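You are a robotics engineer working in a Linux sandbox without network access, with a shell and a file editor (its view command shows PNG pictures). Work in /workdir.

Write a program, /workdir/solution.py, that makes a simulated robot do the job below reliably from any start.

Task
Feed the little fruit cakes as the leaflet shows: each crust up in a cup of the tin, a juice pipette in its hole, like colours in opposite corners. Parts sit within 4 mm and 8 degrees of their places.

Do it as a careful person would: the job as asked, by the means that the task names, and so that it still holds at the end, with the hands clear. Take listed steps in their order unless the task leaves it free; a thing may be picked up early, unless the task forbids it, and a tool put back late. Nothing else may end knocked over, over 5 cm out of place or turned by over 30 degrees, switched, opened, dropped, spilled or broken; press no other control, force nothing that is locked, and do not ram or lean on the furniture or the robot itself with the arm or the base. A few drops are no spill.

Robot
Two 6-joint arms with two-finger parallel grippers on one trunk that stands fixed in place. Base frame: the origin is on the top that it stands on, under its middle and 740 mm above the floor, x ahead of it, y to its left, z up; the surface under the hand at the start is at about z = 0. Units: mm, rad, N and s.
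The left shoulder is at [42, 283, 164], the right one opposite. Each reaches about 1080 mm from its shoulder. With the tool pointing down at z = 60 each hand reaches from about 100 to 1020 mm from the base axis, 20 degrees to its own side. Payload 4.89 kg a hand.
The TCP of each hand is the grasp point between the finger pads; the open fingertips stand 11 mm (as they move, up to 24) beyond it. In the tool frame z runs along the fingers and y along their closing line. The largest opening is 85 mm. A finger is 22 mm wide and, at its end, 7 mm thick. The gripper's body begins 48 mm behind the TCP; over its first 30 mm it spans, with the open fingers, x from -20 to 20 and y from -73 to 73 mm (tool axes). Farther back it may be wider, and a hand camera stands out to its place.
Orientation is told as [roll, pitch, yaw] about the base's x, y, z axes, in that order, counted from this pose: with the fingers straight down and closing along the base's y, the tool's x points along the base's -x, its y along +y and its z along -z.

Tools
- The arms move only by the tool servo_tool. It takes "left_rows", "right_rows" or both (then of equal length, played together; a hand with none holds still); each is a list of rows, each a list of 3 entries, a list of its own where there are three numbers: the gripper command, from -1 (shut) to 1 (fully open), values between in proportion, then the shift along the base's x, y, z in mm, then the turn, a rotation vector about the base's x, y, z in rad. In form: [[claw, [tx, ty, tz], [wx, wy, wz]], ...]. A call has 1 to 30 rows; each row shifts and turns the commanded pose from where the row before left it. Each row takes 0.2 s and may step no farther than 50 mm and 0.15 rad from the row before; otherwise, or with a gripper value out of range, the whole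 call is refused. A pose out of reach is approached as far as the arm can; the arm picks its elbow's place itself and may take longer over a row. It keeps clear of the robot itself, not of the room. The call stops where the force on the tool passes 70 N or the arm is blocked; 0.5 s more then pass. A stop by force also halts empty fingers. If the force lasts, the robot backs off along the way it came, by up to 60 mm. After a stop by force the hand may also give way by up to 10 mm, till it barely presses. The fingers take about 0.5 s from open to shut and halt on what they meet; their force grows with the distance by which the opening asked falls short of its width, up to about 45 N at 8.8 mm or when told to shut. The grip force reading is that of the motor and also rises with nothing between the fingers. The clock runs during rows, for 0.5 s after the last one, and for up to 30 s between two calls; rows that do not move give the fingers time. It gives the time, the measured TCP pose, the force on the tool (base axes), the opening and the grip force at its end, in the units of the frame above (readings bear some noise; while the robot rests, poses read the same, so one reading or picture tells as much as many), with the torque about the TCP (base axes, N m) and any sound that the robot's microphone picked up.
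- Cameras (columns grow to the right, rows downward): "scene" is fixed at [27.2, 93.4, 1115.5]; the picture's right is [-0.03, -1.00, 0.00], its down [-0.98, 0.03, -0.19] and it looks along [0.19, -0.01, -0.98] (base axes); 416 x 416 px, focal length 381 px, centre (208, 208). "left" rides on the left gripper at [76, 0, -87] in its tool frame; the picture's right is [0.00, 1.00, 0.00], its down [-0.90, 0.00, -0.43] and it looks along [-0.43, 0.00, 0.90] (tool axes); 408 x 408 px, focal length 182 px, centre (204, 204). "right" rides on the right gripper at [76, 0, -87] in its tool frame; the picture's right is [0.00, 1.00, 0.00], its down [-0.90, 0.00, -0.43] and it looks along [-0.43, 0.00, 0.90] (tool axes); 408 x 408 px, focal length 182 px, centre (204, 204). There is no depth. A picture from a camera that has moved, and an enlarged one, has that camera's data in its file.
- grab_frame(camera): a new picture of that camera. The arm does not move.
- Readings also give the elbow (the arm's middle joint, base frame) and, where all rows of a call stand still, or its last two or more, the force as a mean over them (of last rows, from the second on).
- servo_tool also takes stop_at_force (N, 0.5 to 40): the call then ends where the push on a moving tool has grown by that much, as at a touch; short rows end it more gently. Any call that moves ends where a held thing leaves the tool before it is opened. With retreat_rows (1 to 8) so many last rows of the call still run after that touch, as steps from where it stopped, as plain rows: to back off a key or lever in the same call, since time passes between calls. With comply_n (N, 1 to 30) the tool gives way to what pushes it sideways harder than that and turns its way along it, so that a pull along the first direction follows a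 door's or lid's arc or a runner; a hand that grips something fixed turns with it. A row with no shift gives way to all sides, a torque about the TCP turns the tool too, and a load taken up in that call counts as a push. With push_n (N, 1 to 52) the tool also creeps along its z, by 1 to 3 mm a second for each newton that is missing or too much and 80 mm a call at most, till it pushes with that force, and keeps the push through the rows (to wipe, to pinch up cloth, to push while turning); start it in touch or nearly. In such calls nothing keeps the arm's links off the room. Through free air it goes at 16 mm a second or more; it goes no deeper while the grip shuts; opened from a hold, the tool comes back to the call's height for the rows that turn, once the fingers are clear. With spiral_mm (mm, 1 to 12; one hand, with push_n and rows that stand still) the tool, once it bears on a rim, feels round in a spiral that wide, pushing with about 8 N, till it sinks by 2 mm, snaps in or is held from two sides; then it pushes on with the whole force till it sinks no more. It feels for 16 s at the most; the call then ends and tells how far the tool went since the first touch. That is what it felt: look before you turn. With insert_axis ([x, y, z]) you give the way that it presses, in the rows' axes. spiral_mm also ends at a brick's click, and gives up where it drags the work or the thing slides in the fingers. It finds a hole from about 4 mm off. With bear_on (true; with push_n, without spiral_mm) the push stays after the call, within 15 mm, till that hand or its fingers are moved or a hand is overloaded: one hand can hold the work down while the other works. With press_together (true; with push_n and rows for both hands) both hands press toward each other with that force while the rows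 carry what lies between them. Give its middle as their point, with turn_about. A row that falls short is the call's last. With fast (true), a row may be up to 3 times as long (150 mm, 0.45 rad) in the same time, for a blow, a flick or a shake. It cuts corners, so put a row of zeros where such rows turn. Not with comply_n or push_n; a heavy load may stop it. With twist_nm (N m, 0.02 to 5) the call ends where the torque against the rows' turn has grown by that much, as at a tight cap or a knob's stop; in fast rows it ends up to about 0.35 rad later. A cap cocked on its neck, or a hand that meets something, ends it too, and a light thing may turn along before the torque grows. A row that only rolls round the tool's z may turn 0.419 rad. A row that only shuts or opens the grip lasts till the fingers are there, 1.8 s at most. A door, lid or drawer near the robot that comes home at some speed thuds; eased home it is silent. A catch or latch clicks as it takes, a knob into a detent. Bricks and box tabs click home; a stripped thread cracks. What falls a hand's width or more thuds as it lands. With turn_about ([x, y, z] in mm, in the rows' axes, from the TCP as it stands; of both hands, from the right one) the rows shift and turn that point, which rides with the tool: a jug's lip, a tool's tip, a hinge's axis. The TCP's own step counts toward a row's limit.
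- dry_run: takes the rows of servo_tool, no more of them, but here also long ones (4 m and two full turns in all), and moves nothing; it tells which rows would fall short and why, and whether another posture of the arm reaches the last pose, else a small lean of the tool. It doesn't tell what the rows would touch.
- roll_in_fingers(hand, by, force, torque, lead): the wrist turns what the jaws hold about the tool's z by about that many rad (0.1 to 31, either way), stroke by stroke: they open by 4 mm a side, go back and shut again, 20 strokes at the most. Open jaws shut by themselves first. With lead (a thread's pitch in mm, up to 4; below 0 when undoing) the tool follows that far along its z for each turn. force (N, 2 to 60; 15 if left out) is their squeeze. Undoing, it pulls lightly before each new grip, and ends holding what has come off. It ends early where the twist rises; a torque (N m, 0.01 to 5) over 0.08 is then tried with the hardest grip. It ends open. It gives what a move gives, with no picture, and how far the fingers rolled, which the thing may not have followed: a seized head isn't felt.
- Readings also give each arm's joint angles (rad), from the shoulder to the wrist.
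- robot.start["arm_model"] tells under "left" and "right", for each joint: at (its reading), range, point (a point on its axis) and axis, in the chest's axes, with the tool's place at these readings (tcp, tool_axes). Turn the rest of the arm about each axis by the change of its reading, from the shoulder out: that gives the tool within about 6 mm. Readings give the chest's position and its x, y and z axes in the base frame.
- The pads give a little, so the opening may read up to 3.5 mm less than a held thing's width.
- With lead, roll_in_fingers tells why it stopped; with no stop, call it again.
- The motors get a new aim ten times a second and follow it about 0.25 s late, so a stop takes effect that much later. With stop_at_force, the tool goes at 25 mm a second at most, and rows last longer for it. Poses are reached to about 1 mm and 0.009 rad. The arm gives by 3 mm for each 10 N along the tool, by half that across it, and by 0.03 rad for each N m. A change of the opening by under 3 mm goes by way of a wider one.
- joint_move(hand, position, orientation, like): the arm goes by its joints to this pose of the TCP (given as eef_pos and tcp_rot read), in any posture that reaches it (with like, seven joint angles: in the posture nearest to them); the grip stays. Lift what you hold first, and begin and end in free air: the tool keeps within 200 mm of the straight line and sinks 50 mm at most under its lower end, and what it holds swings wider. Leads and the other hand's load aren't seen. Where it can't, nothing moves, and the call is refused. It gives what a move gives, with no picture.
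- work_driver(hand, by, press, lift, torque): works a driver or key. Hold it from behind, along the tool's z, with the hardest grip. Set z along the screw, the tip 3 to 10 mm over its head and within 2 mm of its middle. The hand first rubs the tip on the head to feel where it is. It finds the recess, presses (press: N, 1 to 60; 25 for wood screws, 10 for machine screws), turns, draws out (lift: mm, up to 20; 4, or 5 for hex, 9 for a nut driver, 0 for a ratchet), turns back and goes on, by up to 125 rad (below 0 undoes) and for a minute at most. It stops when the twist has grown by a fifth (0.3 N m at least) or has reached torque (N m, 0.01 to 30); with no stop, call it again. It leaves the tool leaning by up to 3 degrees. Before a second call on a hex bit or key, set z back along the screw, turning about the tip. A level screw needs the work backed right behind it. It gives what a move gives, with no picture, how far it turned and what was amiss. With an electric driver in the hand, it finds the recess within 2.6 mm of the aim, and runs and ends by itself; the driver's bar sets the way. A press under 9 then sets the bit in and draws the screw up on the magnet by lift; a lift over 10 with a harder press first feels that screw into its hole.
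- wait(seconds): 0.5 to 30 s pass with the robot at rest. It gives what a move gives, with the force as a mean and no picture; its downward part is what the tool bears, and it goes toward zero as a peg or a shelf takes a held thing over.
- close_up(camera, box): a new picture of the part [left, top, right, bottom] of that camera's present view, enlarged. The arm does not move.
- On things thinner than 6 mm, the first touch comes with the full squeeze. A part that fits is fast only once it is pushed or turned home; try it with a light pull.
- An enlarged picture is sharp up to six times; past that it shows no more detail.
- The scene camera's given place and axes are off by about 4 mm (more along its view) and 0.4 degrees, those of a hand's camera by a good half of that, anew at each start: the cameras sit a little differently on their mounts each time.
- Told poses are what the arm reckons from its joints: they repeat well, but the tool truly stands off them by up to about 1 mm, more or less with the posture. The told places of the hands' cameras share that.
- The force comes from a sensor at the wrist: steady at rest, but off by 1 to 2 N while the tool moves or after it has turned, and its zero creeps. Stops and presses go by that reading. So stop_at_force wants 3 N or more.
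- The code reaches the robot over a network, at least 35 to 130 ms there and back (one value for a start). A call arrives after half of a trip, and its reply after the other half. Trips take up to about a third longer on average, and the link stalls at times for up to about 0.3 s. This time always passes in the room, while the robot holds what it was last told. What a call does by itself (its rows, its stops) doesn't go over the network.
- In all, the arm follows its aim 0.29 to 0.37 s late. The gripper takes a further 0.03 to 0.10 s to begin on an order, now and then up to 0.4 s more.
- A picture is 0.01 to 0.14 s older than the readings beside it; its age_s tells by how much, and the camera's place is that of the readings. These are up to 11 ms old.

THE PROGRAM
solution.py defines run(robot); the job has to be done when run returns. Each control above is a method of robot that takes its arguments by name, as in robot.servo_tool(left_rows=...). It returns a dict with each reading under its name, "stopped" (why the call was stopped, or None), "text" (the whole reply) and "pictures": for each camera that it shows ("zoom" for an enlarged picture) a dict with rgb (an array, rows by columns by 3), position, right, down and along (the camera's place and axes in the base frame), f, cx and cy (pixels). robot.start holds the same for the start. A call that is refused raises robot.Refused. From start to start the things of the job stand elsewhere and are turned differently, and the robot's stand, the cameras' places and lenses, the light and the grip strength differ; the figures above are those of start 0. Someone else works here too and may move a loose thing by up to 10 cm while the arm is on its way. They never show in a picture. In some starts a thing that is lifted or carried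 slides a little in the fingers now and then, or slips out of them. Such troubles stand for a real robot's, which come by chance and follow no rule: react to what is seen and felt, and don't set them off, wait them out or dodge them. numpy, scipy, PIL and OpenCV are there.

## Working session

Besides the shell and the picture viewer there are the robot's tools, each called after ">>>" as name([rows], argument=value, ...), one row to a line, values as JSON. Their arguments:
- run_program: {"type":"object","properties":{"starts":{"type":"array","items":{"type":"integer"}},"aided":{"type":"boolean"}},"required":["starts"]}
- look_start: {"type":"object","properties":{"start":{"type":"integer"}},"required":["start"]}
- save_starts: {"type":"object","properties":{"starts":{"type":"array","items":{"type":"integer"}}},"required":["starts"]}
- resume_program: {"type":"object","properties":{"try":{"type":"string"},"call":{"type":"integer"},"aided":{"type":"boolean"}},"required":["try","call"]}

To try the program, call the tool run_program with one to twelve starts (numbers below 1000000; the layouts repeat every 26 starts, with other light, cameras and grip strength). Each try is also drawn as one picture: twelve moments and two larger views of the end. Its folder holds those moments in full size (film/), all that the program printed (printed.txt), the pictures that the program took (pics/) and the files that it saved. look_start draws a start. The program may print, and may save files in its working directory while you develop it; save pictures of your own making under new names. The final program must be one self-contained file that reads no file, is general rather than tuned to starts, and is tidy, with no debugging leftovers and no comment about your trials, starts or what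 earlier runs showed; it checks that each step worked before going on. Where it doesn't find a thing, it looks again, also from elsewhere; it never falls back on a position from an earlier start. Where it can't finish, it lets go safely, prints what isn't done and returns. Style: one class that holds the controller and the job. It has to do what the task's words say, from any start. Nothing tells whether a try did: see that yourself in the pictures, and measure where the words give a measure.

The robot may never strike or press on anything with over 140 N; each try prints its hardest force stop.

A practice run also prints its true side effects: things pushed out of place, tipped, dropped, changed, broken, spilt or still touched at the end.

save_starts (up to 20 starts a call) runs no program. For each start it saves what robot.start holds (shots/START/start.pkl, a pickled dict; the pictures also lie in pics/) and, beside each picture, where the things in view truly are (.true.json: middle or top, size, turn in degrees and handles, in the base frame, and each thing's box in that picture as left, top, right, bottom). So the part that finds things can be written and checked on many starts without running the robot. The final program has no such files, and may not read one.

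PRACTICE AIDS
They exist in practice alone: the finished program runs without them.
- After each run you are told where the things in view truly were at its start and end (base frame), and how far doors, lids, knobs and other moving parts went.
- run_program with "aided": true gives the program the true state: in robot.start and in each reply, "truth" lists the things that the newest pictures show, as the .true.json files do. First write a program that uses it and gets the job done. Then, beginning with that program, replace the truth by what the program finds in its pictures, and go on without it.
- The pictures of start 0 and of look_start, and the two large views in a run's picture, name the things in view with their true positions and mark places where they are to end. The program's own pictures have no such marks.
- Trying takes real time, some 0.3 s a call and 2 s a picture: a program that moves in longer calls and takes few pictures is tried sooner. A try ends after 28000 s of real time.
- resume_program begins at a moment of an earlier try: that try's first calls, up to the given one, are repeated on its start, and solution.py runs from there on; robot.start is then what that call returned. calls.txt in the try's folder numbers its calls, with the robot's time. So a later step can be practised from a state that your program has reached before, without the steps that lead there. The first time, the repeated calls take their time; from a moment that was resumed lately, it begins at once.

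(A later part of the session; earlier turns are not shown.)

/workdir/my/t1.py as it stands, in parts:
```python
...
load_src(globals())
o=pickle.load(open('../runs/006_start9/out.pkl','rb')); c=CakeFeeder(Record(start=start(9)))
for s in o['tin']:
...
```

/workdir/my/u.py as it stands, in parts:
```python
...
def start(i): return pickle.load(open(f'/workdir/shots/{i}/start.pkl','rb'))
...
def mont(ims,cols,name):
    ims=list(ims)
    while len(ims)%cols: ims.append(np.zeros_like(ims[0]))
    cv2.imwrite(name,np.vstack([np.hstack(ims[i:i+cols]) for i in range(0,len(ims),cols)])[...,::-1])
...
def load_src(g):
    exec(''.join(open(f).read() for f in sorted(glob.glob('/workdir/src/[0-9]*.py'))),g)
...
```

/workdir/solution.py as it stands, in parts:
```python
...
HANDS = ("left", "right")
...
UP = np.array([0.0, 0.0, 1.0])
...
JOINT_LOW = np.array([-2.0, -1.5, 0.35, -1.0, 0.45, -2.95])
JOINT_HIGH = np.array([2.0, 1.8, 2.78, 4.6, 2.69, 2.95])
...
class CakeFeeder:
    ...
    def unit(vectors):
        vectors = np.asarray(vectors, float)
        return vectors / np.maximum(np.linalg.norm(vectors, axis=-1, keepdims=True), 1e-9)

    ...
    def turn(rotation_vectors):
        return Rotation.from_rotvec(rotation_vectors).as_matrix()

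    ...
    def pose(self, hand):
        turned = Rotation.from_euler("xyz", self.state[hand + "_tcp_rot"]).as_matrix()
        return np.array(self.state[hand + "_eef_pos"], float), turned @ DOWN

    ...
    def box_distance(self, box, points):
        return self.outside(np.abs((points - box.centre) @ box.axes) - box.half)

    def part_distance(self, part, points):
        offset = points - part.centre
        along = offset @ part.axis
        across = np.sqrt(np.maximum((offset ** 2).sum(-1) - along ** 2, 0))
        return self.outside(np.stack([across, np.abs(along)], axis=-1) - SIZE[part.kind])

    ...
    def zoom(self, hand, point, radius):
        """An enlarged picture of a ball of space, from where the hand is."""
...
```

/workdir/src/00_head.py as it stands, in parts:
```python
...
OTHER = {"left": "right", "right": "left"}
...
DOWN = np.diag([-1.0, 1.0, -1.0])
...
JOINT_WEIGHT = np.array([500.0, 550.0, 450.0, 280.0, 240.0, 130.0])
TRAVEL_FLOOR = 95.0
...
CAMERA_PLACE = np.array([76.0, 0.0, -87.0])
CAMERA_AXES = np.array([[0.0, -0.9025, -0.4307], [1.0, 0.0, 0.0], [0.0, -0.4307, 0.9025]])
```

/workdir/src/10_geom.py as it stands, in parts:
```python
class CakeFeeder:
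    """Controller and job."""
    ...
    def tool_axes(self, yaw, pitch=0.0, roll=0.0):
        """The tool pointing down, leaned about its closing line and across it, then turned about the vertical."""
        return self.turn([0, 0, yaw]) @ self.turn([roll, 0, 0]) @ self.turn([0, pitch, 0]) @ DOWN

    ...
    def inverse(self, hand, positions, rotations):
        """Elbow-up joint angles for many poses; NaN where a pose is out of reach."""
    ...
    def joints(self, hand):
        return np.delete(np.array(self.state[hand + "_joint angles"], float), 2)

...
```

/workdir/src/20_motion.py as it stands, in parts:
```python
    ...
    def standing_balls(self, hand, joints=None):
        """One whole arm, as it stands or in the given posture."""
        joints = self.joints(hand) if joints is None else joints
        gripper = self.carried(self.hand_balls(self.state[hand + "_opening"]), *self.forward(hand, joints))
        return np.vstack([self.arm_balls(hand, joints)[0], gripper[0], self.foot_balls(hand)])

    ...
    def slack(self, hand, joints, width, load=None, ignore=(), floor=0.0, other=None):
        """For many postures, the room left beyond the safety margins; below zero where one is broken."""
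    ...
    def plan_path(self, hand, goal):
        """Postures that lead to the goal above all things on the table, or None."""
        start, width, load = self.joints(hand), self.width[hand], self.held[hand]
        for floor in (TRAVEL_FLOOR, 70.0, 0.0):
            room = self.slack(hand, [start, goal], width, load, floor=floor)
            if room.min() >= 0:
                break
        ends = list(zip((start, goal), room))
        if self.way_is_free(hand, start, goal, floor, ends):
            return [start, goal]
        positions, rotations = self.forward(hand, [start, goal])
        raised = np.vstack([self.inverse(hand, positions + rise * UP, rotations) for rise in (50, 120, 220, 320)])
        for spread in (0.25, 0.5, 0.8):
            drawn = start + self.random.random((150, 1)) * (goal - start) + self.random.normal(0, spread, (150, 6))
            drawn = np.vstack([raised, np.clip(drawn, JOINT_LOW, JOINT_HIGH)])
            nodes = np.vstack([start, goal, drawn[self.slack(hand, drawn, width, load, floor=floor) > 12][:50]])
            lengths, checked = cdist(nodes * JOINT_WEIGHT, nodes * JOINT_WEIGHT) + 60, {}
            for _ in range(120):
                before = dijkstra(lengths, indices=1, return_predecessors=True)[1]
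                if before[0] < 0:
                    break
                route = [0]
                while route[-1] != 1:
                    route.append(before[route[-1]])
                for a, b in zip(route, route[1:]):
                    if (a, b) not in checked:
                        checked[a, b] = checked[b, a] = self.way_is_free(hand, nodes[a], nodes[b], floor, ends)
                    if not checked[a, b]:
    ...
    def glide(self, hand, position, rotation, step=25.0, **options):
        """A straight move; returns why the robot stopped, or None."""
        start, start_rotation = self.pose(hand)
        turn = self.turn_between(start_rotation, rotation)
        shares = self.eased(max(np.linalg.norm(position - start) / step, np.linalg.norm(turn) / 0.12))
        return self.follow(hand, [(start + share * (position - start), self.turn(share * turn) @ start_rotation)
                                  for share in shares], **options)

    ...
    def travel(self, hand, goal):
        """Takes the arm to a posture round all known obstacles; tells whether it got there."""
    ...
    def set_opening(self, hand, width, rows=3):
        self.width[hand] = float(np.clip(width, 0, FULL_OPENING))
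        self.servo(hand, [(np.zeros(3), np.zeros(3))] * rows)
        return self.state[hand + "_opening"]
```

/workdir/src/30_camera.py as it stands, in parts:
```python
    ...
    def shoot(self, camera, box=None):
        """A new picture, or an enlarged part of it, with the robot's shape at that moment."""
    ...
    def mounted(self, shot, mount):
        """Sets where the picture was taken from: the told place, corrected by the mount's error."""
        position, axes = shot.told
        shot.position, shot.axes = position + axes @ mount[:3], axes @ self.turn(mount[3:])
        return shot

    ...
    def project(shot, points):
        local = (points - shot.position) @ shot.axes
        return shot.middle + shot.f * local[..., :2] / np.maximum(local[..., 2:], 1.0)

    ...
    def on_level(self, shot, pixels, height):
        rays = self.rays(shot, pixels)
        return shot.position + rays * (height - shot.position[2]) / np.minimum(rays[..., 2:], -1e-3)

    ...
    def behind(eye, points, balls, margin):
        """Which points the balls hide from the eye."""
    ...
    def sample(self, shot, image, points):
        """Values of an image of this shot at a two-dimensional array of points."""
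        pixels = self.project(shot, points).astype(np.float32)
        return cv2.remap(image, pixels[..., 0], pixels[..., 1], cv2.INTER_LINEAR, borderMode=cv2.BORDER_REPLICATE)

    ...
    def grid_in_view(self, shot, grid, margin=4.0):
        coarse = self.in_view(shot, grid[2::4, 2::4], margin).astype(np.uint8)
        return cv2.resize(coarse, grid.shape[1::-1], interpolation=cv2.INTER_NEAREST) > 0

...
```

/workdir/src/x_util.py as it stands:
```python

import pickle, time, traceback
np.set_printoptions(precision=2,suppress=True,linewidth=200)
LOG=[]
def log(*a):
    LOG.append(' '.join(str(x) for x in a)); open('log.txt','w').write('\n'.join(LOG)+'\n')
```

```bash
cd /workdir; D=$(ls -d runs/* | tail -1); cut -c1-300 $D/log.txt; cd my; python3 -c "
from u import *
o=pickle.load(open('../$D/out.pkl','rb'))
mont([s.rgb for s in o['held'][:3]+o['held'][4:]+o['incup']],3,'a.png')
"
```

```text
go left [430, 330, 520] False
   103.5 [226.9, 4.6, 241.1] [-0.007, -1.002, -1.562] [1.7, -1.9, -3.2] 85.1 0.1 
go right [177.  87. 125.] False
   110.7 [141.8, 44.9, 223.6] [-0.122, -0.178, 1.372] [1.7, -3.5, 0.9] 86.0 1.6 stopped in row 12 (left hand): the force on the tool passed its limit 
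   113.8 [154.3, 46.8, 207.8] [-0.141, -0.178, 1.408] [16.5, -12.5, 9.2] 54.1 10.1 
   115.0 [159.5, 52.8, 197.4] [-0.129, -0.162, 1.433] [3.8, -3.0, -0.2] 51.5 1.7 stopped in row 4 (left hand): the force on the tool passed its limit a
go right [299.76  40.79 130.  ] False
   118.9 [313.1, 14.4, 189.7] [0.068, -0.028, 0.651] [6.2, -1.5, 8.1] 50.4 0.0 stopped in row 16 (left hand): the force on the tool passed its limit 
[('little', [177.0, 87.0, 25.0], 0, [0.0, 50.0]), ('little', [206.0, 435.0, 25.0], 0, [0.0, 50.0]), ('little', [366.0, 250.0, 33.0], 27, [-3.0, 69.0]), ('little', [215.0, 302.0, 43.0], 0, [18.0, 68.0])]
   121.5 [315.6, 17.9, 179.2] [0.077, -0.038, 0.639] [2.1, -1.7, 1.5] 50.4 0.1 stopped in row 3 (right hand): the force on the tool changed by as muc
[('little', [177.0, 87.0, 25.0], 0, [0.0, 50.0]), ('little', [206.0, 435.0, 25.0], 0, [0.0, 50.0]), ('little', [366.0, 250.0, 33.0], 27, [-3.0, 69.0]), ('little', [215.0, 302.0, 43.0], 0, [18.0, 68.0])]
[('little', [177.0, 87.0, 25.0], 0, [0.0, 50.0]), ('little', [206.0, 435.0, 25.0], 0, [0.0, 50.0]), ('little', [366.0, 250.0, 33.0], 27, [-3.0, 69.0]), ('little', [215.0, 302.0, 43.0], 0, [18.0, 68.0])]
[('four c', [349.0, 74.0, 14.0], 0, [0.0, 27.0])]
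   132.8 [229.2, -82.7, 70.8] [0.0, 0.0, 0.005] [-0.4, -0.6, 1.2] 14.5 10.8 
   135.4 [229.0, -83.0, 168.7] [0.0, 0.0, -0.004] [-0.5, -0.7, -0.6] 14.5 10.9 
[('apple ', [229.0, -83.0, 135.0], 3, [102.0, 168.0]), ('apple ', [349.0, -136.0, 37.0], 2, [4.0, 70.0])]
[('apple ', [323.0, 23.0, 34.0], 90, [25.0, 43.0]), ('apple ', [349.0, -136.0, 37.0], 2, [4.0, 70.0])]
   161.0 [299.8, 40.6, 124.0] [0.003, 0.0, -0.006] [-1.0, -0.2, 0.1] 11.3 0.0 stopped in row 4 (right hand): the held thing left the tool; the comma
   167.5 [299.7, 40.8, 76.5] [0.003, 0.0, -0.006] [0.2, -0.8, 0.8] 11.3 0.1 
[('apple ', [323.0, 23.0, 34.0], 90, [25.0, 43.0]), ('apple ', [349.0, -136.0, 37.0], 2, [4.0, 70.0])]
[('apple ', [323.0, 23.0, 34.0], 90, [25.0, 43.0]), ('apple ', [349.0, -136.0, 37.0], 2, [4.0, 70.0])]
```

View /workdir/my/a.png

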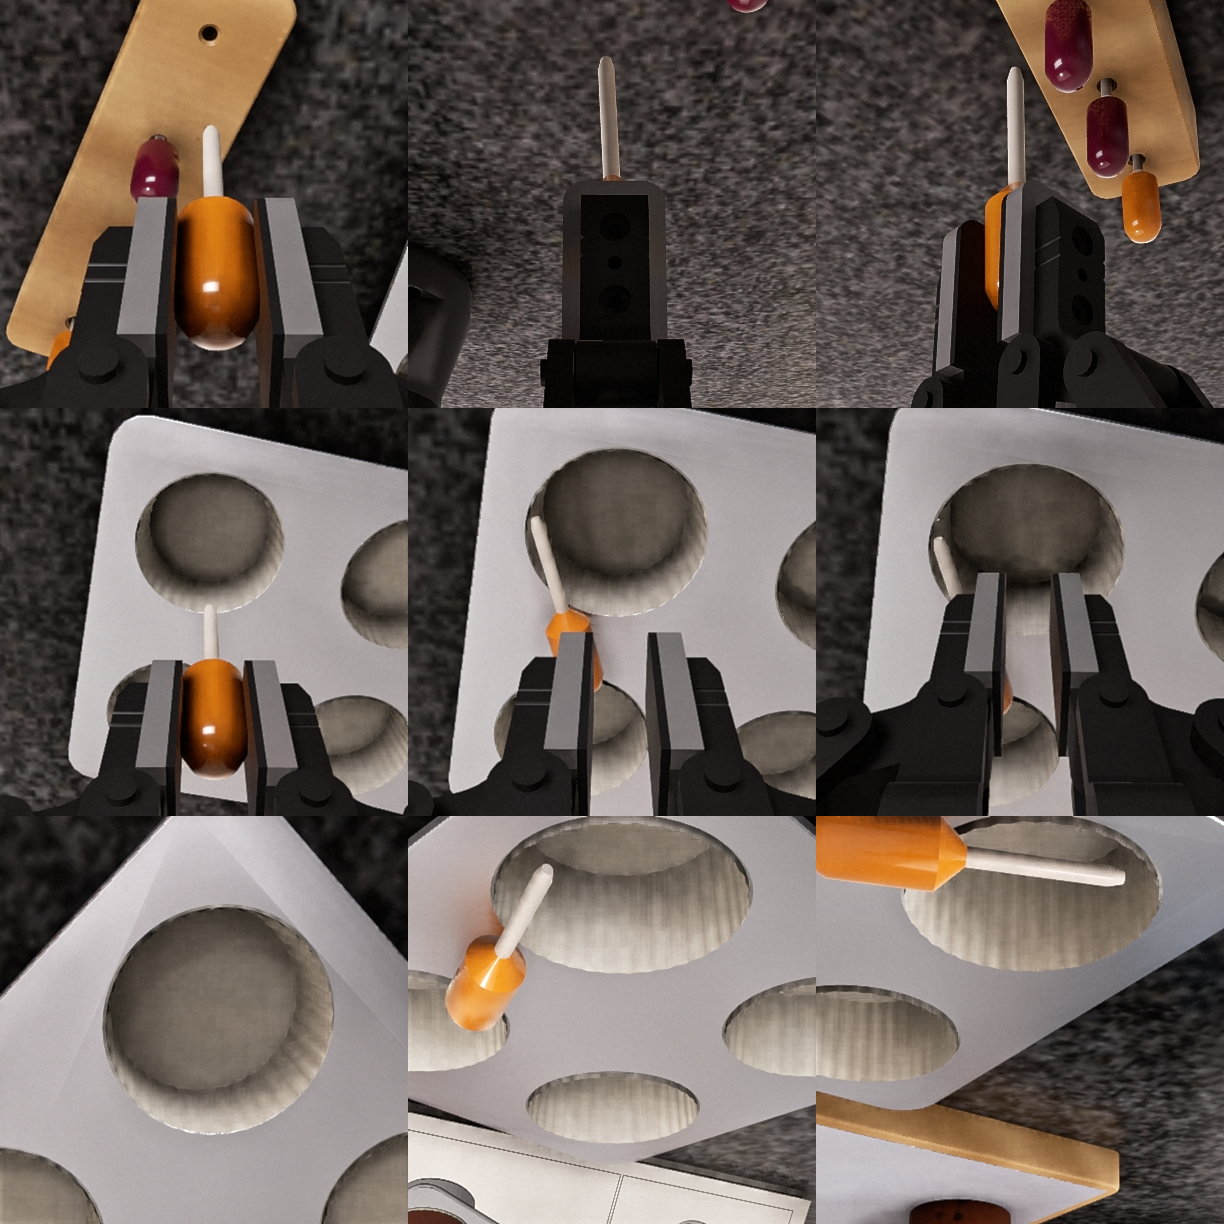

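```bash
cd /workdir/src; python3 - <<'E'
s=open('20_motion.py').read()
s=s.replace('''        ends = list(zip((start, goal), room))
''','''        if room[1] < -2:
            return None
        ends = list(zip((start, goal), room))
''')
open('20_motion.py','w').write(s)
E
cd ../my; cat > t2.py <<'E'
from u import *
import time
load_src(globals())
c=CakeFeeder(Record(start=start(9))); c.walls.back=740
def put(h,p,R,o=85):
    q=c.inverse(h,np.array(p,float),R)[0]; c.state[h+'_joint angles']=np.insert(q,2,0); c.state[h+'_opening']=o; return q
print(put('right',[226.4,-83.4,168.2],c.tool_axes(1.565),11)); q=put('left',[226.9,4.6,241.1],c.tool_axes(-1.562,-1.002)); print(q)
g=c.inverse('left',np.array([430,330,520.]),DOWN)[0]
print(c.slack('left',np.linspace(q,g,20),85,floor=95))
t=time.time();print(c.plan_path('left',g),time.time()-t)
t=time.time();c.slack('left',np.linspace(q,g,1000),85);print(time.time()-t)
E
python3 t2.py
```

```text
[ 0.75 -0.25  2.26  2.01  1.57 -0.82]
[ 0.39 -0.4   2.62  2.75  0.68 -0.91]
[  9.4  -12.44  -6.92  15.71  43.61  71.12  98.36 118.97 139.78 141.76 138.47 135.26 132.15 129.12 126.18 123.33 120.57 116.39 111.51 106.49]
None 1.4241793155670166
0.32822251319885254
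```

```bash
cd /workdir/src; python3 - <<'E'
s=open('20_motion.py').read()
a=s.index('        raised = np.vstack'); b=s.index('            lengths, checked')
s=s[:a]+'''        for spread in (0.25, 0.5, 0.8):
            shifts = [rise * UP for rise in (50, 120, 220, 320)] + [-back * rotations[:, :, 2] for back in (60, 140)]
            shifts += list(self.random.normal(0, 160 * spread, (5, 3)) + 40 * UP)
            drawn = start + self.random.random((150, 1)) * (goal - start) + self.random.normal(0, spread, (150, 6))
            drawn = np.vstack([self.inverse(hand, positions + shift, rotations) for shift in shifts]
                              + [np.clip(drawn, JOINT_LOW, JOINT_HIGH)])
            nodes = np.vstack([start, goal, drawn[self.slack(hand, drawn, width, load, floor=floor) > 12][:55]])
'''+s[b:]
open('20_motion.py','w').write(s)
E
(cd ../my; python3 t2.py | tail -2)
cat > x3.py <<'E'
def run(robot):
    c=CakeFeeder(robot); out={'held':[]}
    def st(h): 
        s=c.state; log('  ',s['time'],s[h+'_eef_pos'],s[h+'_contact_force'],s[h+'_opening'],s[h+'_grip_force'],(s['stopped'] or '')[:70])
    def go(h,p,R):
        ok=c.travel(h,c.inverse(h,np.array(p,float),R)[0])
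        if not ok: st(h); raise RuntimeError('go')
    def truth(n,near=None,show=True):
        r=[t for t in robot.grab_frame(camera='right')['truth'] if n in t['name']]
        if near is not None: r=sorted(r,key=lambda t:np.linalg.norm(np.array(t['centre'])-near))[:1]
        if show: log([(t['name'][:6],t['centre'],t['tilt']) for t in r])
        return r
    try:
        c.walls.back=720
        for h in HANDS:
            p,R=c.pose(h); c.glide(h,np.array([p[0],p[1],430]),R,step=40)
        go('left',[430,330,520],DOWN); go(h,[380,0,400],DOWN)
        T=truth('',show=False); th=lambda n:[t for t in T if n in t['name']]
        tin=th('four')[0]
        a=np.radians((tin['yaw']+45)%90-45); cup=np.array(tin['centre'])*[1,1,0]+c.turn([0,0,a])@[-42,-42,0]
        P=np.array(min(th('little'),key=lambda t:t['centre'][1])['centre']); R=c.tool_axes(1.57)
        go(h,P+[0,0,100],R); P=np.array(truth('little',P)[0]['centre']); c.glide(h,P+[0,0,100],R);c.glide(h,P+[0,0,28],R); c.set_opening(h,48); st(h)
        c.glide(h,P+[0,0,120],R); st(h)
        R=c.tool_axes(0.6)
        go(h,cup+[0,0,130],R); c.glide(h,cup+[0,0,70],R)
        c.glide(h,cup+[0,0,48],R,step=2,stop_at_force=4); st(h)
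        c.set_opening(h,70); c.glide(h,cup+[0,0,130],R); log(cup); cup=np.array(truth('little',cup)[0]['centre'])*[1,1,0]; out['incup']=[c.zoom(h,cup+[0,0,35],50)]
        R=c.tool_axes(0.)
        for t,w in zip(th('pipette')[:3],(11,8,0)):
            if 'rack' in t['name']: continue
            P=np.array(t['centre']); c.set_opening(h,40)
            go(h,P+[0,0,110],R); c.glide(h,P+[0,0,33],R); c.set_opening(h,w); st(h)
            c.glide(h,P+[0,0,120],R); st(h); truth('juice',P+[0,0,90])
            go(h,cup+[0,0,150],R); out['held'].append(c.zoom(h,cup+[0,0,90],60))
            if w==0: break
            go(h,P+[0,0,120],R); st(h); truth('juice',P+[0,0,90]); c.glide(h,P+[0,0,65],R); c.glide(h,P+[0,0,34],R,step=3,stop_at_force=3); st(h); c.set_opening(h,40); c.glide(h,P+[0,0,110],R)
        c.glide(h,cup+[0,0,124],R); out['held'].append(c.zoom(h,cup+[0,0,80],50)); truth('juice',cup+[0,0,90]); st(h)
        c.glide(h,cup+[0,0,75],R,step=2,stop_at_force=3); st(h); truth('juice',cup+[0,0,60])
        c.set_opening(h,30); c.glide(h,cup+[0,0,160],R); truth('juice',cup+[0,0,60]); c.set_opening(h,85)
        R2=c.tool_axes(1.2,-.8); go(h,cup+[0,0,60]-R2@[30,0,140],R2); out['incup'].append(c.zoom(h,cup+[0,0,60],45))
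    except Exception: log(traceback.format_exc()[-200:])
    pickle.dump(out,open('out.pkl','wb'))
E
cat [0-9]*.py x_util.py x3.py > ../solution.py
```

```text
[array([ 0.39, -0.4 ,  2.62,  2.75,  0.68, -0.91]), array([ 0.38, -0.33,  2.59,  2.64,  0.69, -1.11]), array([-0.07, -0.08,  2.09,  2.3 ,  1.76, -0.77]), array([-0.12, -0.21,  1.3 ,  1.09,  1.57, -0.12])] 1.1704351902008057
0.4115571975708008
```

>>> run_program(starts=[35,7,61], aided=true)

```text
start 35: the program ran to its end; ended at 103 s after 65 calls; force stops 0; side effects: none; picture: runs/008_start35/film.png
truly, at the start (base frame, mm): four cup tin middle [349.0, 73.0, 14.0], turned -101.0 degrees; little fruit cake middle [176.0, 86.0, 25.0], turned -15.0 degrees; little fruit cake middle [206.0, 435.0, 25.0], turned 132.0 degrees; little fruit cake middle [366.0, 250.0, 33.0], turned -104.0 degrees; apple juice pipette middle [349.0, -136.0, 37.0], turned -114.0 degrees; little fruit cake middle [215.0, 302.0, 43.0], turned 94.0 degrees; grape juice pipette middle [308.0, -119.0, 37.0], turned -114.0 degrees; cake feeding leaflet middle [587.0, 78.0, 133.0], turned -87.0 degrees
truly, at the end (base frame, mm): four cup tin middle [349.0, 73.0, 14.0], turned -101.0 degrees; little fruit cake middle [300.0, 40.0, 27.0], turned -71.0 degrees; apple juice pipette middle [227.0, -83.0, 37.0], turned -106.0 degrees; little fruit cake middle [206.0, 435.0, 25.0], turned 132.0 degrees; grape juice pipette middle [267.0, -100.0, 37.0], turned -113.0 degrees; little fruit cake middle [366.0, 250.0, 33.0], turned -104.0 degrees; apple juice pipette middle [299.0, 41.0, 55.0], turned -113.0 degrees; little fruit cake middle [215.0, 302.0, 43.0], turned 94.0 degrees; grape juice pipette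 middle [308.0, -118.0, 37.0], turned -114.0 degrees; pipette rack middle [289.0, -110.0, 15.0], turned -114.0 degrees; cake feeding leaflet middle [587.0, 78.0, 133.0], turned -87.0 degrees; cooling board middle [261.0, 309.0, 9.0], turned -99.0 degrees

start 7: the program ran to its end; ended at 107 s after 65 calls; force stops 0; side effects: none; picture: runs/008_start7/film.png
truly, at the start (base frame, mm): four cup tin middle [336.0, 32.0, 14.0], turned -97.0 degrees; little fruit cake middle [194.0, 239.0, 25.0], turned 51.0 degrees; little fruit cake middle [177.0, 21.0, 25.0], turned 69.0 degrees; little fruit cake middle [407.0, 281.0, 43.0], turned -31.0 degrees; apple juice pipette middle [335.0, -143.0, 37.0], turned -74.0 degrees; little fruit cake middle [217.0, 363.0, 25.0], turned -4.0 degrees; grape juice pipette middle [293.0, -157.0, 37.0], turned -74.0 degrees; cake feeding leaflet middle [601.0, -23.0, 133.0], turned -83.0 degrees; pipette rack middle [272.0, -162.0, 15.0], turned -74.0 degrees; cooling board middle [322.0, 247.0, 9.0], turned -96.0 degrees
truly, at the end (base frame, mm): four cup tin middle [336.0, 32.0, 14.0], turned -97.0 degrees; little fruit cake middle [194.0, 239.0, 25.0], turned 51.0 degrees; little fruit cake middle [290.0, -4.0, 27.0], turned 18.0 degrees; little fruit cake middle [407.0, 281.0, 43.0], turned -31.0 degrees; apple juice pipette middle [289.0, -4.0, 55.0], turned -74.0 degrees; little fruit cake middle [217.0, 363.0, 25.0], turned -4.0 degrees; grape juice pipette middle [293.0, -156.0, 37.0], turned -74.0 degrees; pipette rack middle [272.0, -162.0, 15.0], turned -74.0 degrees; cake feeding leaflet middle [601.0, -23.0, 133.0], turned -83.0 degrees; cooling board middle [322.0, 247.0, 9.0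], turned -96.0 degrees

start 61: the program ran to its end; ended at 102 s after 65 calls; force stops 0; side effects: none; picture: runs/008_start61/film.png
truly, at the start (base frame, mm): four cup tin middle [349.0, 74.0, 14.0], turned -101.0 degrees; little fruit cake middle [176.0, 86.0, 25.0], turned -15.0 degrees; apple juice pipette middle [227.0, -83.0, 37.0], turned -114.0 degrees; little fruit cake middle [206.0, 435.0, 25.0], turned 132.0 degrees; little fruit cake middle [366.0, 250.0, 33.0], turned -104.0 degrees; apple juice pipette middle [349.0, -136.0, 37.0], turned -114.0 degrees; little fruit cake middle [215.0, 302.0, 43.0], turned 94.0 degrees; grape juice pipette middle [308.0, -119.0, 37.0], turned -114.0 degrees; cake feeding leaflet middle [587.0, 78.0, 133.0], turned -87.0 degrees
truly, at the end (base frame, mm): four cup tin middle [349.0, 74.0, 14.0], turned -101.0 degrees; little fruit cake middle [299.0, 41.0, 27.0], turned -71.0 degrees; apple juice pipette middle [228.0, -83.0, 37.0], turned -112.0 degrees; little fruit cake middle [206.0, 435.0, 25.0], turned 132.0 degrees; grape juice pipette middle [269.0, -100.0, 37.0], turned -105.0 degrees; little fruit cake middle [366.0, 250.0, 33.0], turned -104.0 degrees; apple juice pipette middle [299.0, 41.0, 55.0], turned -114.0 degrees; little fruit cake middle [215.0, 302.0, 43.0], turned 94.0 degrees; grape juice pipette middle [309.0, -119.0, 37.0], turned -114.0 degrees; pipette rack middle [288.0, -110.0, 15.0], turned -114.0 degrees; cake feeding leaflet middle [587.0, 78.0, 133.0], turned -87.0 degrees; cooling board middle [261.0, 309.0, 9.0], turned -99.0 degrees
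```

```bash
cd /workdir; for D in $(ls -d runs/* | tail -3); do echo $D; cut -c1-200 $D/log.txt; done
```

```text
runs/008_start35
[('little', [176.0, 86.0, 25.0], 0)]
   19.6 [176.6, 86.2, 54.2] [-2.0, 1.2, 5.2] 53.0 11.8 
   21.7 [175.6, 86.2, 144.4] [-1.6, 1.6, 1.3] 53.0 10.6 
   28.9 [299.6, 39.4, 56.6] [-0.1, 0.0, 0.3] 53.0 11.6 stopped in row 10 (right hand): the force on the tool changed by as mu
[299.76  39.79   0.  ]
[('little', [300.0, 40.0, 27.0], 0)]
   39.6 [227.5, -83.0, 69.9] [0.8, -1.1, -0.7] 15.0 7.7 
   41.7 [226.7, -83.2, 157.0] [0.4, -0.9, -1.8] 15.0 7.6 
[('apple ', [227.0, -83.0, 124.0], 2)]
   46.1 [226.9, -83.1, 157.1] [0.6, -0.4, -1.3] 14.3 6.7 
[('apple ', [227.0, -83.0, 124.0], 2)]
   51.9 [227.4, -83.4, 70.0] [0.2, 0.2, 0.7] 14.3 8.6 stopped in row 14 (right hand): the force on the tool changed by as mu
   61.5 [267.2, -101.1, 70.4] [0.2, -0.1, 0.0] 15.0 14.1 
   63.6 [268.5, -100.9, 156.7] [0.0, 0.0, -0.9] 15.0 14.3 
[('grape ', [268.0, -100.0, 123.0], 1)]
   67.9 [268.4, -101.0, 156.3] [0.0, 0.3, -0.6] 15.0 14.1 
[('grape ', [269.0, -101.0, 123.0], 2)]
   73.2 [268.2, -101.2, 71.1] [0.1, 0.2, 0.0] 15.0 14.9 
   83.0 [349.0, -136.1, 70.2] [-0.2, 0.0, 0.2] 15.0 24.1 
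   85.1 [348.9, -135.7, 156.6] [-0.3, 0.0, -1.0] 15.0 24.1 
[('apple ', [348.0, -136.0, 124.0], 2)]
[('apple ', [299.0, 40.0, 91.0], 2)]
   89.1 [299.7, 39.7, 124.0] [-0.2, -0.1, -0.1] 15.0 24.1 
   94.1 [299.9, 40.0, 88.1] [0.4, 0.2, 0.5] 15.0 23.5 stopped in row 22 (right hand): the force on the tool changed by as mu
[('apple ', [299.0, 40.0, 55.0], 2)]
[('apple ', [299.0, 41.0, 55.0], 2)]
runs/008_start61
[('little', [176.0, 86.0, 25.0], 0)]
   18.6 [176.1, 85.9, 53.3] [0.0, -1.7, 2.9] 53.2 23.2 
   20.7 [176.1, 85.7, 144.4] [-0.6, -0.6, 1.1] 53.2 23.0 
   28.1 [299.4, 40.6, 55.7] [0.6, 0.1, 0.1] 53.2 22.7 stopped in row 11 (right hand): the force on the tool changed by as mu
[299.76  40.79   0.  ]
[('little', [299.0, 41.0, 27.0], 0)]
   38.7 [227.3, -83.0, 69.8] [-0.1, 0.4, -0.8] 14.9 15.1 
   40.8 [227.2, -83.5, 156.9] [0.6, 0.4, -1.2] 14.9 14.9 
[('apple ', [227.0, -83.0, 124.0], 1)]
   45.1 [227.1, -83.0, 157.2] [0.5, 0.8, -1.2] 14.9 15.3 
[('apple ', [227.0, -83.0, 124.0], 1)]
   50.5 [227.3, -83.0, 71.3] [0.0, -0.6, 0.3] 14.9 15.2 
   60.8 [267.9, -101.0, 69.8] [-0.1, -0.3, 0.1] 14.9 31.9 
   62.9 [267.7, -101.0, 157.2] [-0.1, -0.7, -0.6] 14.9 32.3 
[('grape ', [267.0, -101.0, 124.0], 2)]
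   67.2 [267.9, -101.0, 156.6] [0.1, 0.4, -0.3] 14.9 32.3 
[('grape ', [267.0, -101.0, 124.0], 2)]
   72.5 [268.1, -100.7, 70.5] [-0.2, 0.2, -0.1] 14.3 32.1 
   82.1 [349.0, -135.5, 69.8] [-0.1, -0.5, 0.2] 14.9 40.0 
   84.2 [348.7, -136.7, 156.9] [-0.6, 0.2, -0.5] 14.9 39.7 
[('apple ', [348.0, -137.0, 124.0], 0)]
[('apple ', [299.0, 41.0, 91.0], 1)]
   88.1 [299.0, 40.6, 123.6] [0.1, -0.3, 0.1] 14.9 39.5 
   93.2 [299.4, 41.3, 87.9] [-0.3, 0.5, 0.4] 14.9 39.7 stopped in row 22 (right hand): the force on the tool changed by as mu
[('apple ', [299.0, 41.0, 55.0], 0)]
[('apple ', [299.0, 41.0, 55.0], 0)]
runs/008_start7
[('little', [177.0, 21.0, 25.0], 0)]
   21.1 [176.6, 21.5, 53.1] [3.1, 1.1, 2.8] 54.1 22.4 
   23.2 [176.7, 21.1, 145.7] [3.1, 1.1, 1.8] 54.1 22.6 
   30.6 [289.7, -4.1, 55.7] [-0.7, 0.3, 0.4] 53.6 20.3 stopped in row 11 (right hand): the force on the tool changed by as mu
[289.19  -4.57   0.  ]
[('little', [289.0, -4.0, 27.0], 0)]
   41.6 [207.5, -181.2, 69.9] [-1.5, -1.1, -1.0] 14.5 14.8 
   43.7 [207.9, -181.3, 157.4] [-0.9, -0.7, -1.6] 14.5 15.4 
[('apple ', [209.0, -182.0, 124.0], 1)]
   48.9 [207.8, -181.6, 157.1] [-1.4, -0.4, -1.4] 14.5 15.1 
[('apple ', [208.0, -182.0, 124.0], 1)]
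   54.4 [208.3, -181.1, 71.1] [-0.2, 0.3, 0.2] 14.5 15.3 
   64.6 [251.2, -169.1, 70.1] [0.2, -0.1, -0.1] 14.5 24.3 
   66.7 [250.8, -169.5, 157.2] [0.2, 0.0, -0.8] 14.5 24.2 
[('grape ', [250.0, -170.0, 124.0], 1)]
   71.5 [251.1, -169.0, 157.4] [0.0, 0.0, -0.4] 14.5 23.4 
[('grape ', [250.0, -169.0, 124.0], 1)]
   77.0 [251.2, -169.2, 70.3] [-0.1, -0.1, 0.1] 14.5 24.4 
   86.8 [335.1, -143.4, 70.8] [0.0, 0.2, 0.0] 14.5 37.9 
   88.8 [334.7, -143.0, 156.3] [-0.4, 0.0, -0.5] 14.5 37.7 
[('apple ', [335.0, -143.0, 123.0], 2)]
[('apple ', [289.0, -4.0, 90.0], 2)]
   92.7 [289.1, -3.8, 123.4] [-0.3, -0.1, -0.1] 14.5 37.7 
   97.9 [289.7, -3.4, 88.8] [-0.1, -0.3, 0.4] 14.5 38.0 stopped in row 21 (right hand): the force on the tool changed by as mu
[('apple ', [290.0, -3.0, 55.0], 2)]
[('apple ', [289.0, -4.0, 55.0], 3)]
```

```bash
cd /workdir/src; cat > 35_calib.py <<'E'
    def table_matches(self, first, second, grid):
        """Pixels of two shots that show the same specks of the table top."""
        patch, search, flat, usable = 12, 12, [], True
        for shot in (first, second):
            grey = cv2.cvtColor(shot.rgb, cv2.COLOR_RGB2GRAY).astype(np.float32)
            grey = np.log(self.sample(shot, grey, grid) + 15)
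            flat.append(cv2.GaussianBlur(grey, (0, 0), 1.0) - cv2.GaussianBlur(grey, (0, 0), 4))
            usable = usable & self.grid_in_view(shot, grid) & (self.sample(shot, self.mask(shot, "table"), grid) > 0.5)
        usable = ndimage.minimum_filter(usable, 2 * patch + 9)
        pairs, wide = [], patch + search
        for i, j in itertools.product(*(range(wide, size - wide, patch) for size in grid.shape[:2])):
            if not usable[i, j]:
                continue
            match = cv2.matchTemplate(flat[1][i - wide:i + wide + 1, j - wide:j + wide + 1],
                                      flat[0][i - patch:i + patch + 1, j - patch:j + patch + 1], cv2.TM_CCOEFF_NORMED)
            a, b = np.unravel_index(match.argmax(), match.shape)
            if match[a, b] > 0.65:
                shift = np.append(self.peaks(np.stack([match[:, b], match[a]])) - search, 0)
                moved = grid[i, j] + shift * (grid[1, 0, 0] - grid[0, 0, 0])
                pairs.append([self.project(first, grid[i, j]), self.project(second, moved)])
        return np.reshape(pairs, (-1, 2, 2))

    @staticmethod
    def peaks(rows):
        """Where each row has its maximum, to a fraction of a step."""
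        index = np.clip(rows.argmax(axis=1), 1, rows.shape[1] - 2)
        before, at, after = (rows[np.arange(len(rows)), index + step] for step in (-1, 0, 1))
        return index + np.clip((after - before) / (2 * np.maximum(2 * at - before - after, 1e-9)), -1, 1)

    def fit_mount(self, hand, shots, spot):
        """Finds how the hand's camera sits on its mount, so that all shots agree about the table top."""
        grid = self.grid(spot[:2] - 270, spot[:2] + 270, 1.5, 0)

        def disagreement(mount):
            apart = [self.on_level(self.mounted(first, mount), pixels[:, 0], 0)
                     - self.on_level(self.mounted(second, mount), pixels[:, 1], 0) for first, second, pixels in pairs]
            return np.append(np.vstack(apart)[:, :2], mount * [0.1, 0.1, 0.1, 50, 50, 50])

        for _ in range(2):
            pairs = [(a, b, self.table_matches(a, b, grid)) for a, b in itertools.combinations(shots, 2)]
            fit = least_squares(disagreement, self.mount[hand], loss="soft_l1", f_scale=0.3, x_scale="jac")
            self.mount[hand] = fit.x
            for shot in shots:
                self.mounted(shot, fit.x)
        return (np.abs(fit.fun) < 1).sum() > 100

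    def mask(self, shot, name):
        v=cv2.GaussianBlur(shot.rgb,(0,0),2).astype(np.float32)
        return ((v.max(2)<130)&(np.ptp(v,axis=2)<25)).astype(np.float32)
E
cd ../my; cat > t3.py <<'E'
from u import *
import time
load_src(globals())
o=pickle.load(open('../runs/006_start9/out.pkl','rb')); c=CakeFeeder(Record(start=start(9)))
_l=least_squares
def least_squares(*a,**k):
    r=_l(*a,**k); print(len(r.fun),np.median(np.abs(r.fun)).round(3),end=' | '); return r
for sub in [(0,1,2,3,4,5),(1,2,3,5),(0,1,2,3),(0,2,3),(0,1,4),(0,3,5)]:
    S=[c.mounted(o['cal'][i],np.zeros(6)) for i in sub]; c.mount['right']=np.zeros(6); t=time.time()
    c.fit_mount('right',S,np.array([309.,-26])); m=c.mount['right']; print(sub,m[:3],m[3:]*1000,round(time.time()-t,1))
# coverage
c.walls.left=580
def put(h,q): c.state[h+'_joint angles']=np.insert(q,2,0)
put('right',c.inverse('right',np.array([420,-400,520.]),DOWN)[0])
g=c.grid((-120,-500),(800,900),5,25); cov=0; ims=[]
for p,y,pi in [((430,300,430),0,0),((420,440,430),-1.57,0.1),((340,30,430),-1.57,0),((330,-30,430),0,.1),((250,60,430),1.57,-.2),((380,300,430),1.57,0)]:
    R=c.tool_axes(y,pi); q=c.inverse('left',np.array(p,float),R)[0]; put('left',q); print(q,c.slack('left',q,85))
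    s=Record(position=p+R@CAMERA_PLACE,axes=R@CAMERA_AXES,f=181.6,middle=np.array([204,204]),rgb=np.zeros((408,408,3)),robot=np.vstack([c.trunk_balls]+[c.standing_balls(h) for h in HANDS]))
    v=c.grid_in_view(s,g); cov=cov+v
im=cv2.applyColorMap((cov*42).astype(np.uint8),cv2.COLORMAP_JET)[::-1,::-1]; im=cv2.resize(im,None,fx=2,fy=2)
im[::40]=255; im[:,::40]=255
cv2.imwrite('a.png',im)
E
python3 t3.py
```

```text
2426 0.176 | 2652 0.161 | (0, 1, 2, 3, 4, 5) [-2.88 -1.66  0.43] [ 8.43  5.31 -6.61] 5.4
812 0.078 | 598 0.069 | (1, 2, 3, 5) [-1.86 -7.79 39.65] [8.4  1.36 1.01] 2.4
1032 0.1 | 1090 0.085 | (0, 1, 2, 3) [-13.67  -0.94   1.48] [   7.55   65.19 -133.72] 2.6
524 0.147 | 576 0.129 | (0, 2, 3) [-3.29 -2.04  1.23] [  7.53   7.54 -11.66] 1.3
608 0.071 | 638 0.066 | (0, 1, 4) [-2.3  -2.02  0.71] [8.11 3.31 1.11] 1.4
700 0.198 | 784 0.188 | (0, 3, 5) [-1.46 -1.81  0.81] [ 8.38 -2.79 11.2 ] 1.3
[-0.04 -0.27  1.59  1.32  1.57 -0.04] [70.92]
[-0.37 -0.35  1.65  1.34  1.66 -1.94] [-2.31]
[ 0.67 -0.05  1.41  1.36  1.57 -0.9 ] [84.18]
[0.74 0.09 1.24 1.26 1.5  0.74] [123.5]
[ 0.83 -0.12  1.44  1.17  1.7   2.41] [59.]
[-0.04 -0.39  1.66  1.27  1.57  1.53] [71.56]
```

View /workdir/my/a.png

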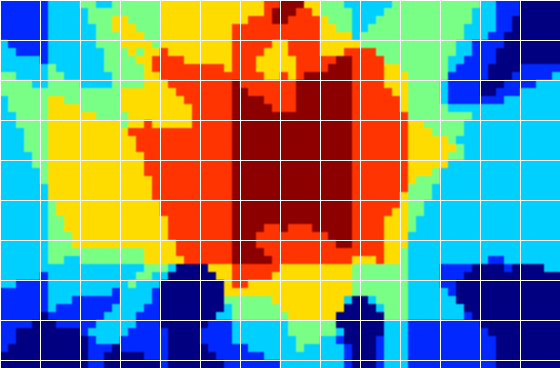

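```bash
cd /workdir/src; cat >> 00_head.py <<'E'
# Tool positions with yaw and pitch: for resting, for looking over the table, and for calibrating a camera.
PARK = {"left": ((430, 200, 600), 0.0, 0.0), "right": ((440, -480, 560), 0.0, 0.0)}
SURVEY = [((430, 300, 430), 0.0, 0.0), ((420, 425, 430), -1.57, 0.1), ((340, 30, 430), -1.57, 0.0),
          ((330, -30, 430), 0.0, 0.1), ((250, 60, 430), 1.57, -0.2), ((380, 300, 430), 1.57, 0.0)]
CALIBRATION = [((330, -90, 330), 1.4, 0.0), ((320, -180, 180), 1.4, 0.0), ((320, -180, 180), -0.1, 0.0),
               ((320, -180, 180), -1.6, 0.0), ((380, -230, 310), -0.6, 0.2)]
E
cat >> 30_camera.py <<'E'
    def effort(self, hand, joints):
        return np.linalg.norm((joints - self.joints(hand)) * JOINT_WEIGHT, axis=-1)

    def sight_is_free(self, hand, joints, eye, point, radius, ignore):
        """Whether nothing known would stand between the eye and a ball of space."""
        line = self.unit(point - eye)
        across = np.linalg.svd(line[None])[2][1:]
        targets = point - radius * line + radius * np.vstack([across, -across, np.zeros(3)])
        balls = [self.standing_balls(hand, joints), self.standing_balls(OTHER[hand]), self.trunk_balls]
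        if self.behind(eye, targets, np.vstack(balls), 5.0).any():
            return False
        points = np.linspace(0.75 * targets + 0.25 * targets[-1], eye, 40).reshape(-1, 3)
        return (all(self.box_distance(box, points).min() > -3 for box in self.boxes.values())
                and all(self.part_distance(part, points).min() > -3 for part in self.parts if part is not ignore))

    def look_at(self, hand, point, radius, earlier=(), distance=210.0, ignore=None):
        """Takes the camera to a slanting view of a point, unlike the earlier ones; returns the picture or None."""
        leans = [(0, 0), (-0.4, 0), (0.4, 0), (0, -0.45), (0, 0.45)]
        rotations = np.array([self.tool_axes(yaw, *lean) for yaw in np.radians(range(0, 360, 30)) for lean in leans])
        sights = self.unit([[-0.3, 0, 1], [0.0, 0, 1], [-0.2, 0.45, 1], [-0.2, -0.45, 1]])
        sights = np.vstack([sights * distance, sights * distance * 1.5])
        sights, rotations = np.tile(sights, (len(rotations), 1)), np.repeat(rotations, len(sights), axis=0)
        eyes = point - np.einsum("nij,nj->ni", rotations, sights)
        joints = self.inverse(hand, eyes - rotations @ CAMERA_PLACE, rotations)
        towards = self.unit(eyes - point)
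        cost = (self.effort(hand, joints) + 900 * np.abs(np.arccos(np.minimum(towards[:, 2], 1)) - 0.6)
                + 2 * np.linalg.norm(sights, axis=1))
        for shot in earlier:
            cost += 1500 * np.maximum(0.85 - np.linalg.norm(towards - self.unit(shot.position - point), axis=1), 0)
        cost[self.slack(hand, joints, self.width[hand], self.held[hand], floor=TRAVEL_FLOOR) < 12] = np.inf
        choices = (index for index in np.argsort(cost)[:np.isfinite(cost).sum()]
                   if self.sight_is_free(hand, joints[index], eyes[index], point, 0.6 * radius, ignore))
        for index in itertools.islice(choices, 3):
            if self.travel(hand, joints[index]):
                return self.zoom(hand, point, radius)
        return None

E
cat > x4.py <<'E'
def run(robot):
    out={'truth':[]}
    class Spy:
        start=robot.start
        def __getattr__(s,n):
            f=getattr(robot,n)
            if n not in ('grab_frame','close_up'): return f
            def g(**k):
                r=f(**k); out['truth'].append(r['truth']); return r
            return g
    c=CakeFeeder(Spy())
    def go(h,e):
        ok=c.travel(h,c.inverse(h,np.array(e[0],float),c.tool_axes(*e[1:]))[0])
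        if not ok: raise RuntimeError('go %s %s'%(e,c.state['stopped']))
    try:
        c.walls.back=680; c.walls.left=580
        for h in HANDS:
            p,R=c.pose(h); c.glide(h,np.array([p[0],p[1],430]),R,step=40)
        c.boxes['x']=Record(centre=np.zeros(3),axes=np.eye(3),half=np.array([2000,2000,300]),margin=0)
        go('right',PARK['right']); h='left'; out['survey']=[]
        for e in SURVEY: go(h,e); out['survey'].append(c.shoot(h))
        T=list({(t['name'],tuple(np.round(np.array(t['centre'])/4))):t for r in out['truth'] for t in r}.values()); out['T']=T
        c.boxes={}
        for t in T:
            R=c.turn([0,0,np.radians(t['yaw'])]); P=np.array(t['centre'])
            if 'leaf' in t['name']:
                c.boxes['leaflet']=Record(centre=P+R@[0,-28,0],axes=R@c.turn([np.radians(63),0,0]),half=np.array([210,150,4]),margin=12)
            elif 'juice' in t['name'] or 'little' in t['name']:
                c.parts.append(Record(kind='cake' if 'little' in t['name'] else t['name'][:5],centre=P,axis=UP))
            else: c.boxes[t['name']]=Record(centre=P,axes=R,half=np.array(t['size'])/2,margin=0)
        out['cal']=[]
        for e in CALIBRATION: go(h,e); out['cal'].append(c.shoot(h))
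        out['parts']=[]
        pips=[p for p in c.parts if p.kind!='cake']
        for p in pips[:2]+sorted([p for p in c.parts if p.kind=='cake'],key=lambda p:p.centre[1]):
            S=[]
            for k in range(2):
                s=c.look_at(h,p.centre+(0 if p.kind=='cake' else 15*UP),55 if p.kind=='cake' else 40,S,ignore=p)
                if s is None: log('noview',p.centre)
                else: s.truth=out['truth'][-1]; S.append(s)
            out['parts'].append((p,S))
    except Exception: log(traceback.format_exc()[-400:])
    pickle.dump(out,open('out.pkl','wb'))
E
cat [0-9]*.py x_util.py x4.py > ../solution.py
```

```text
(no output)
```

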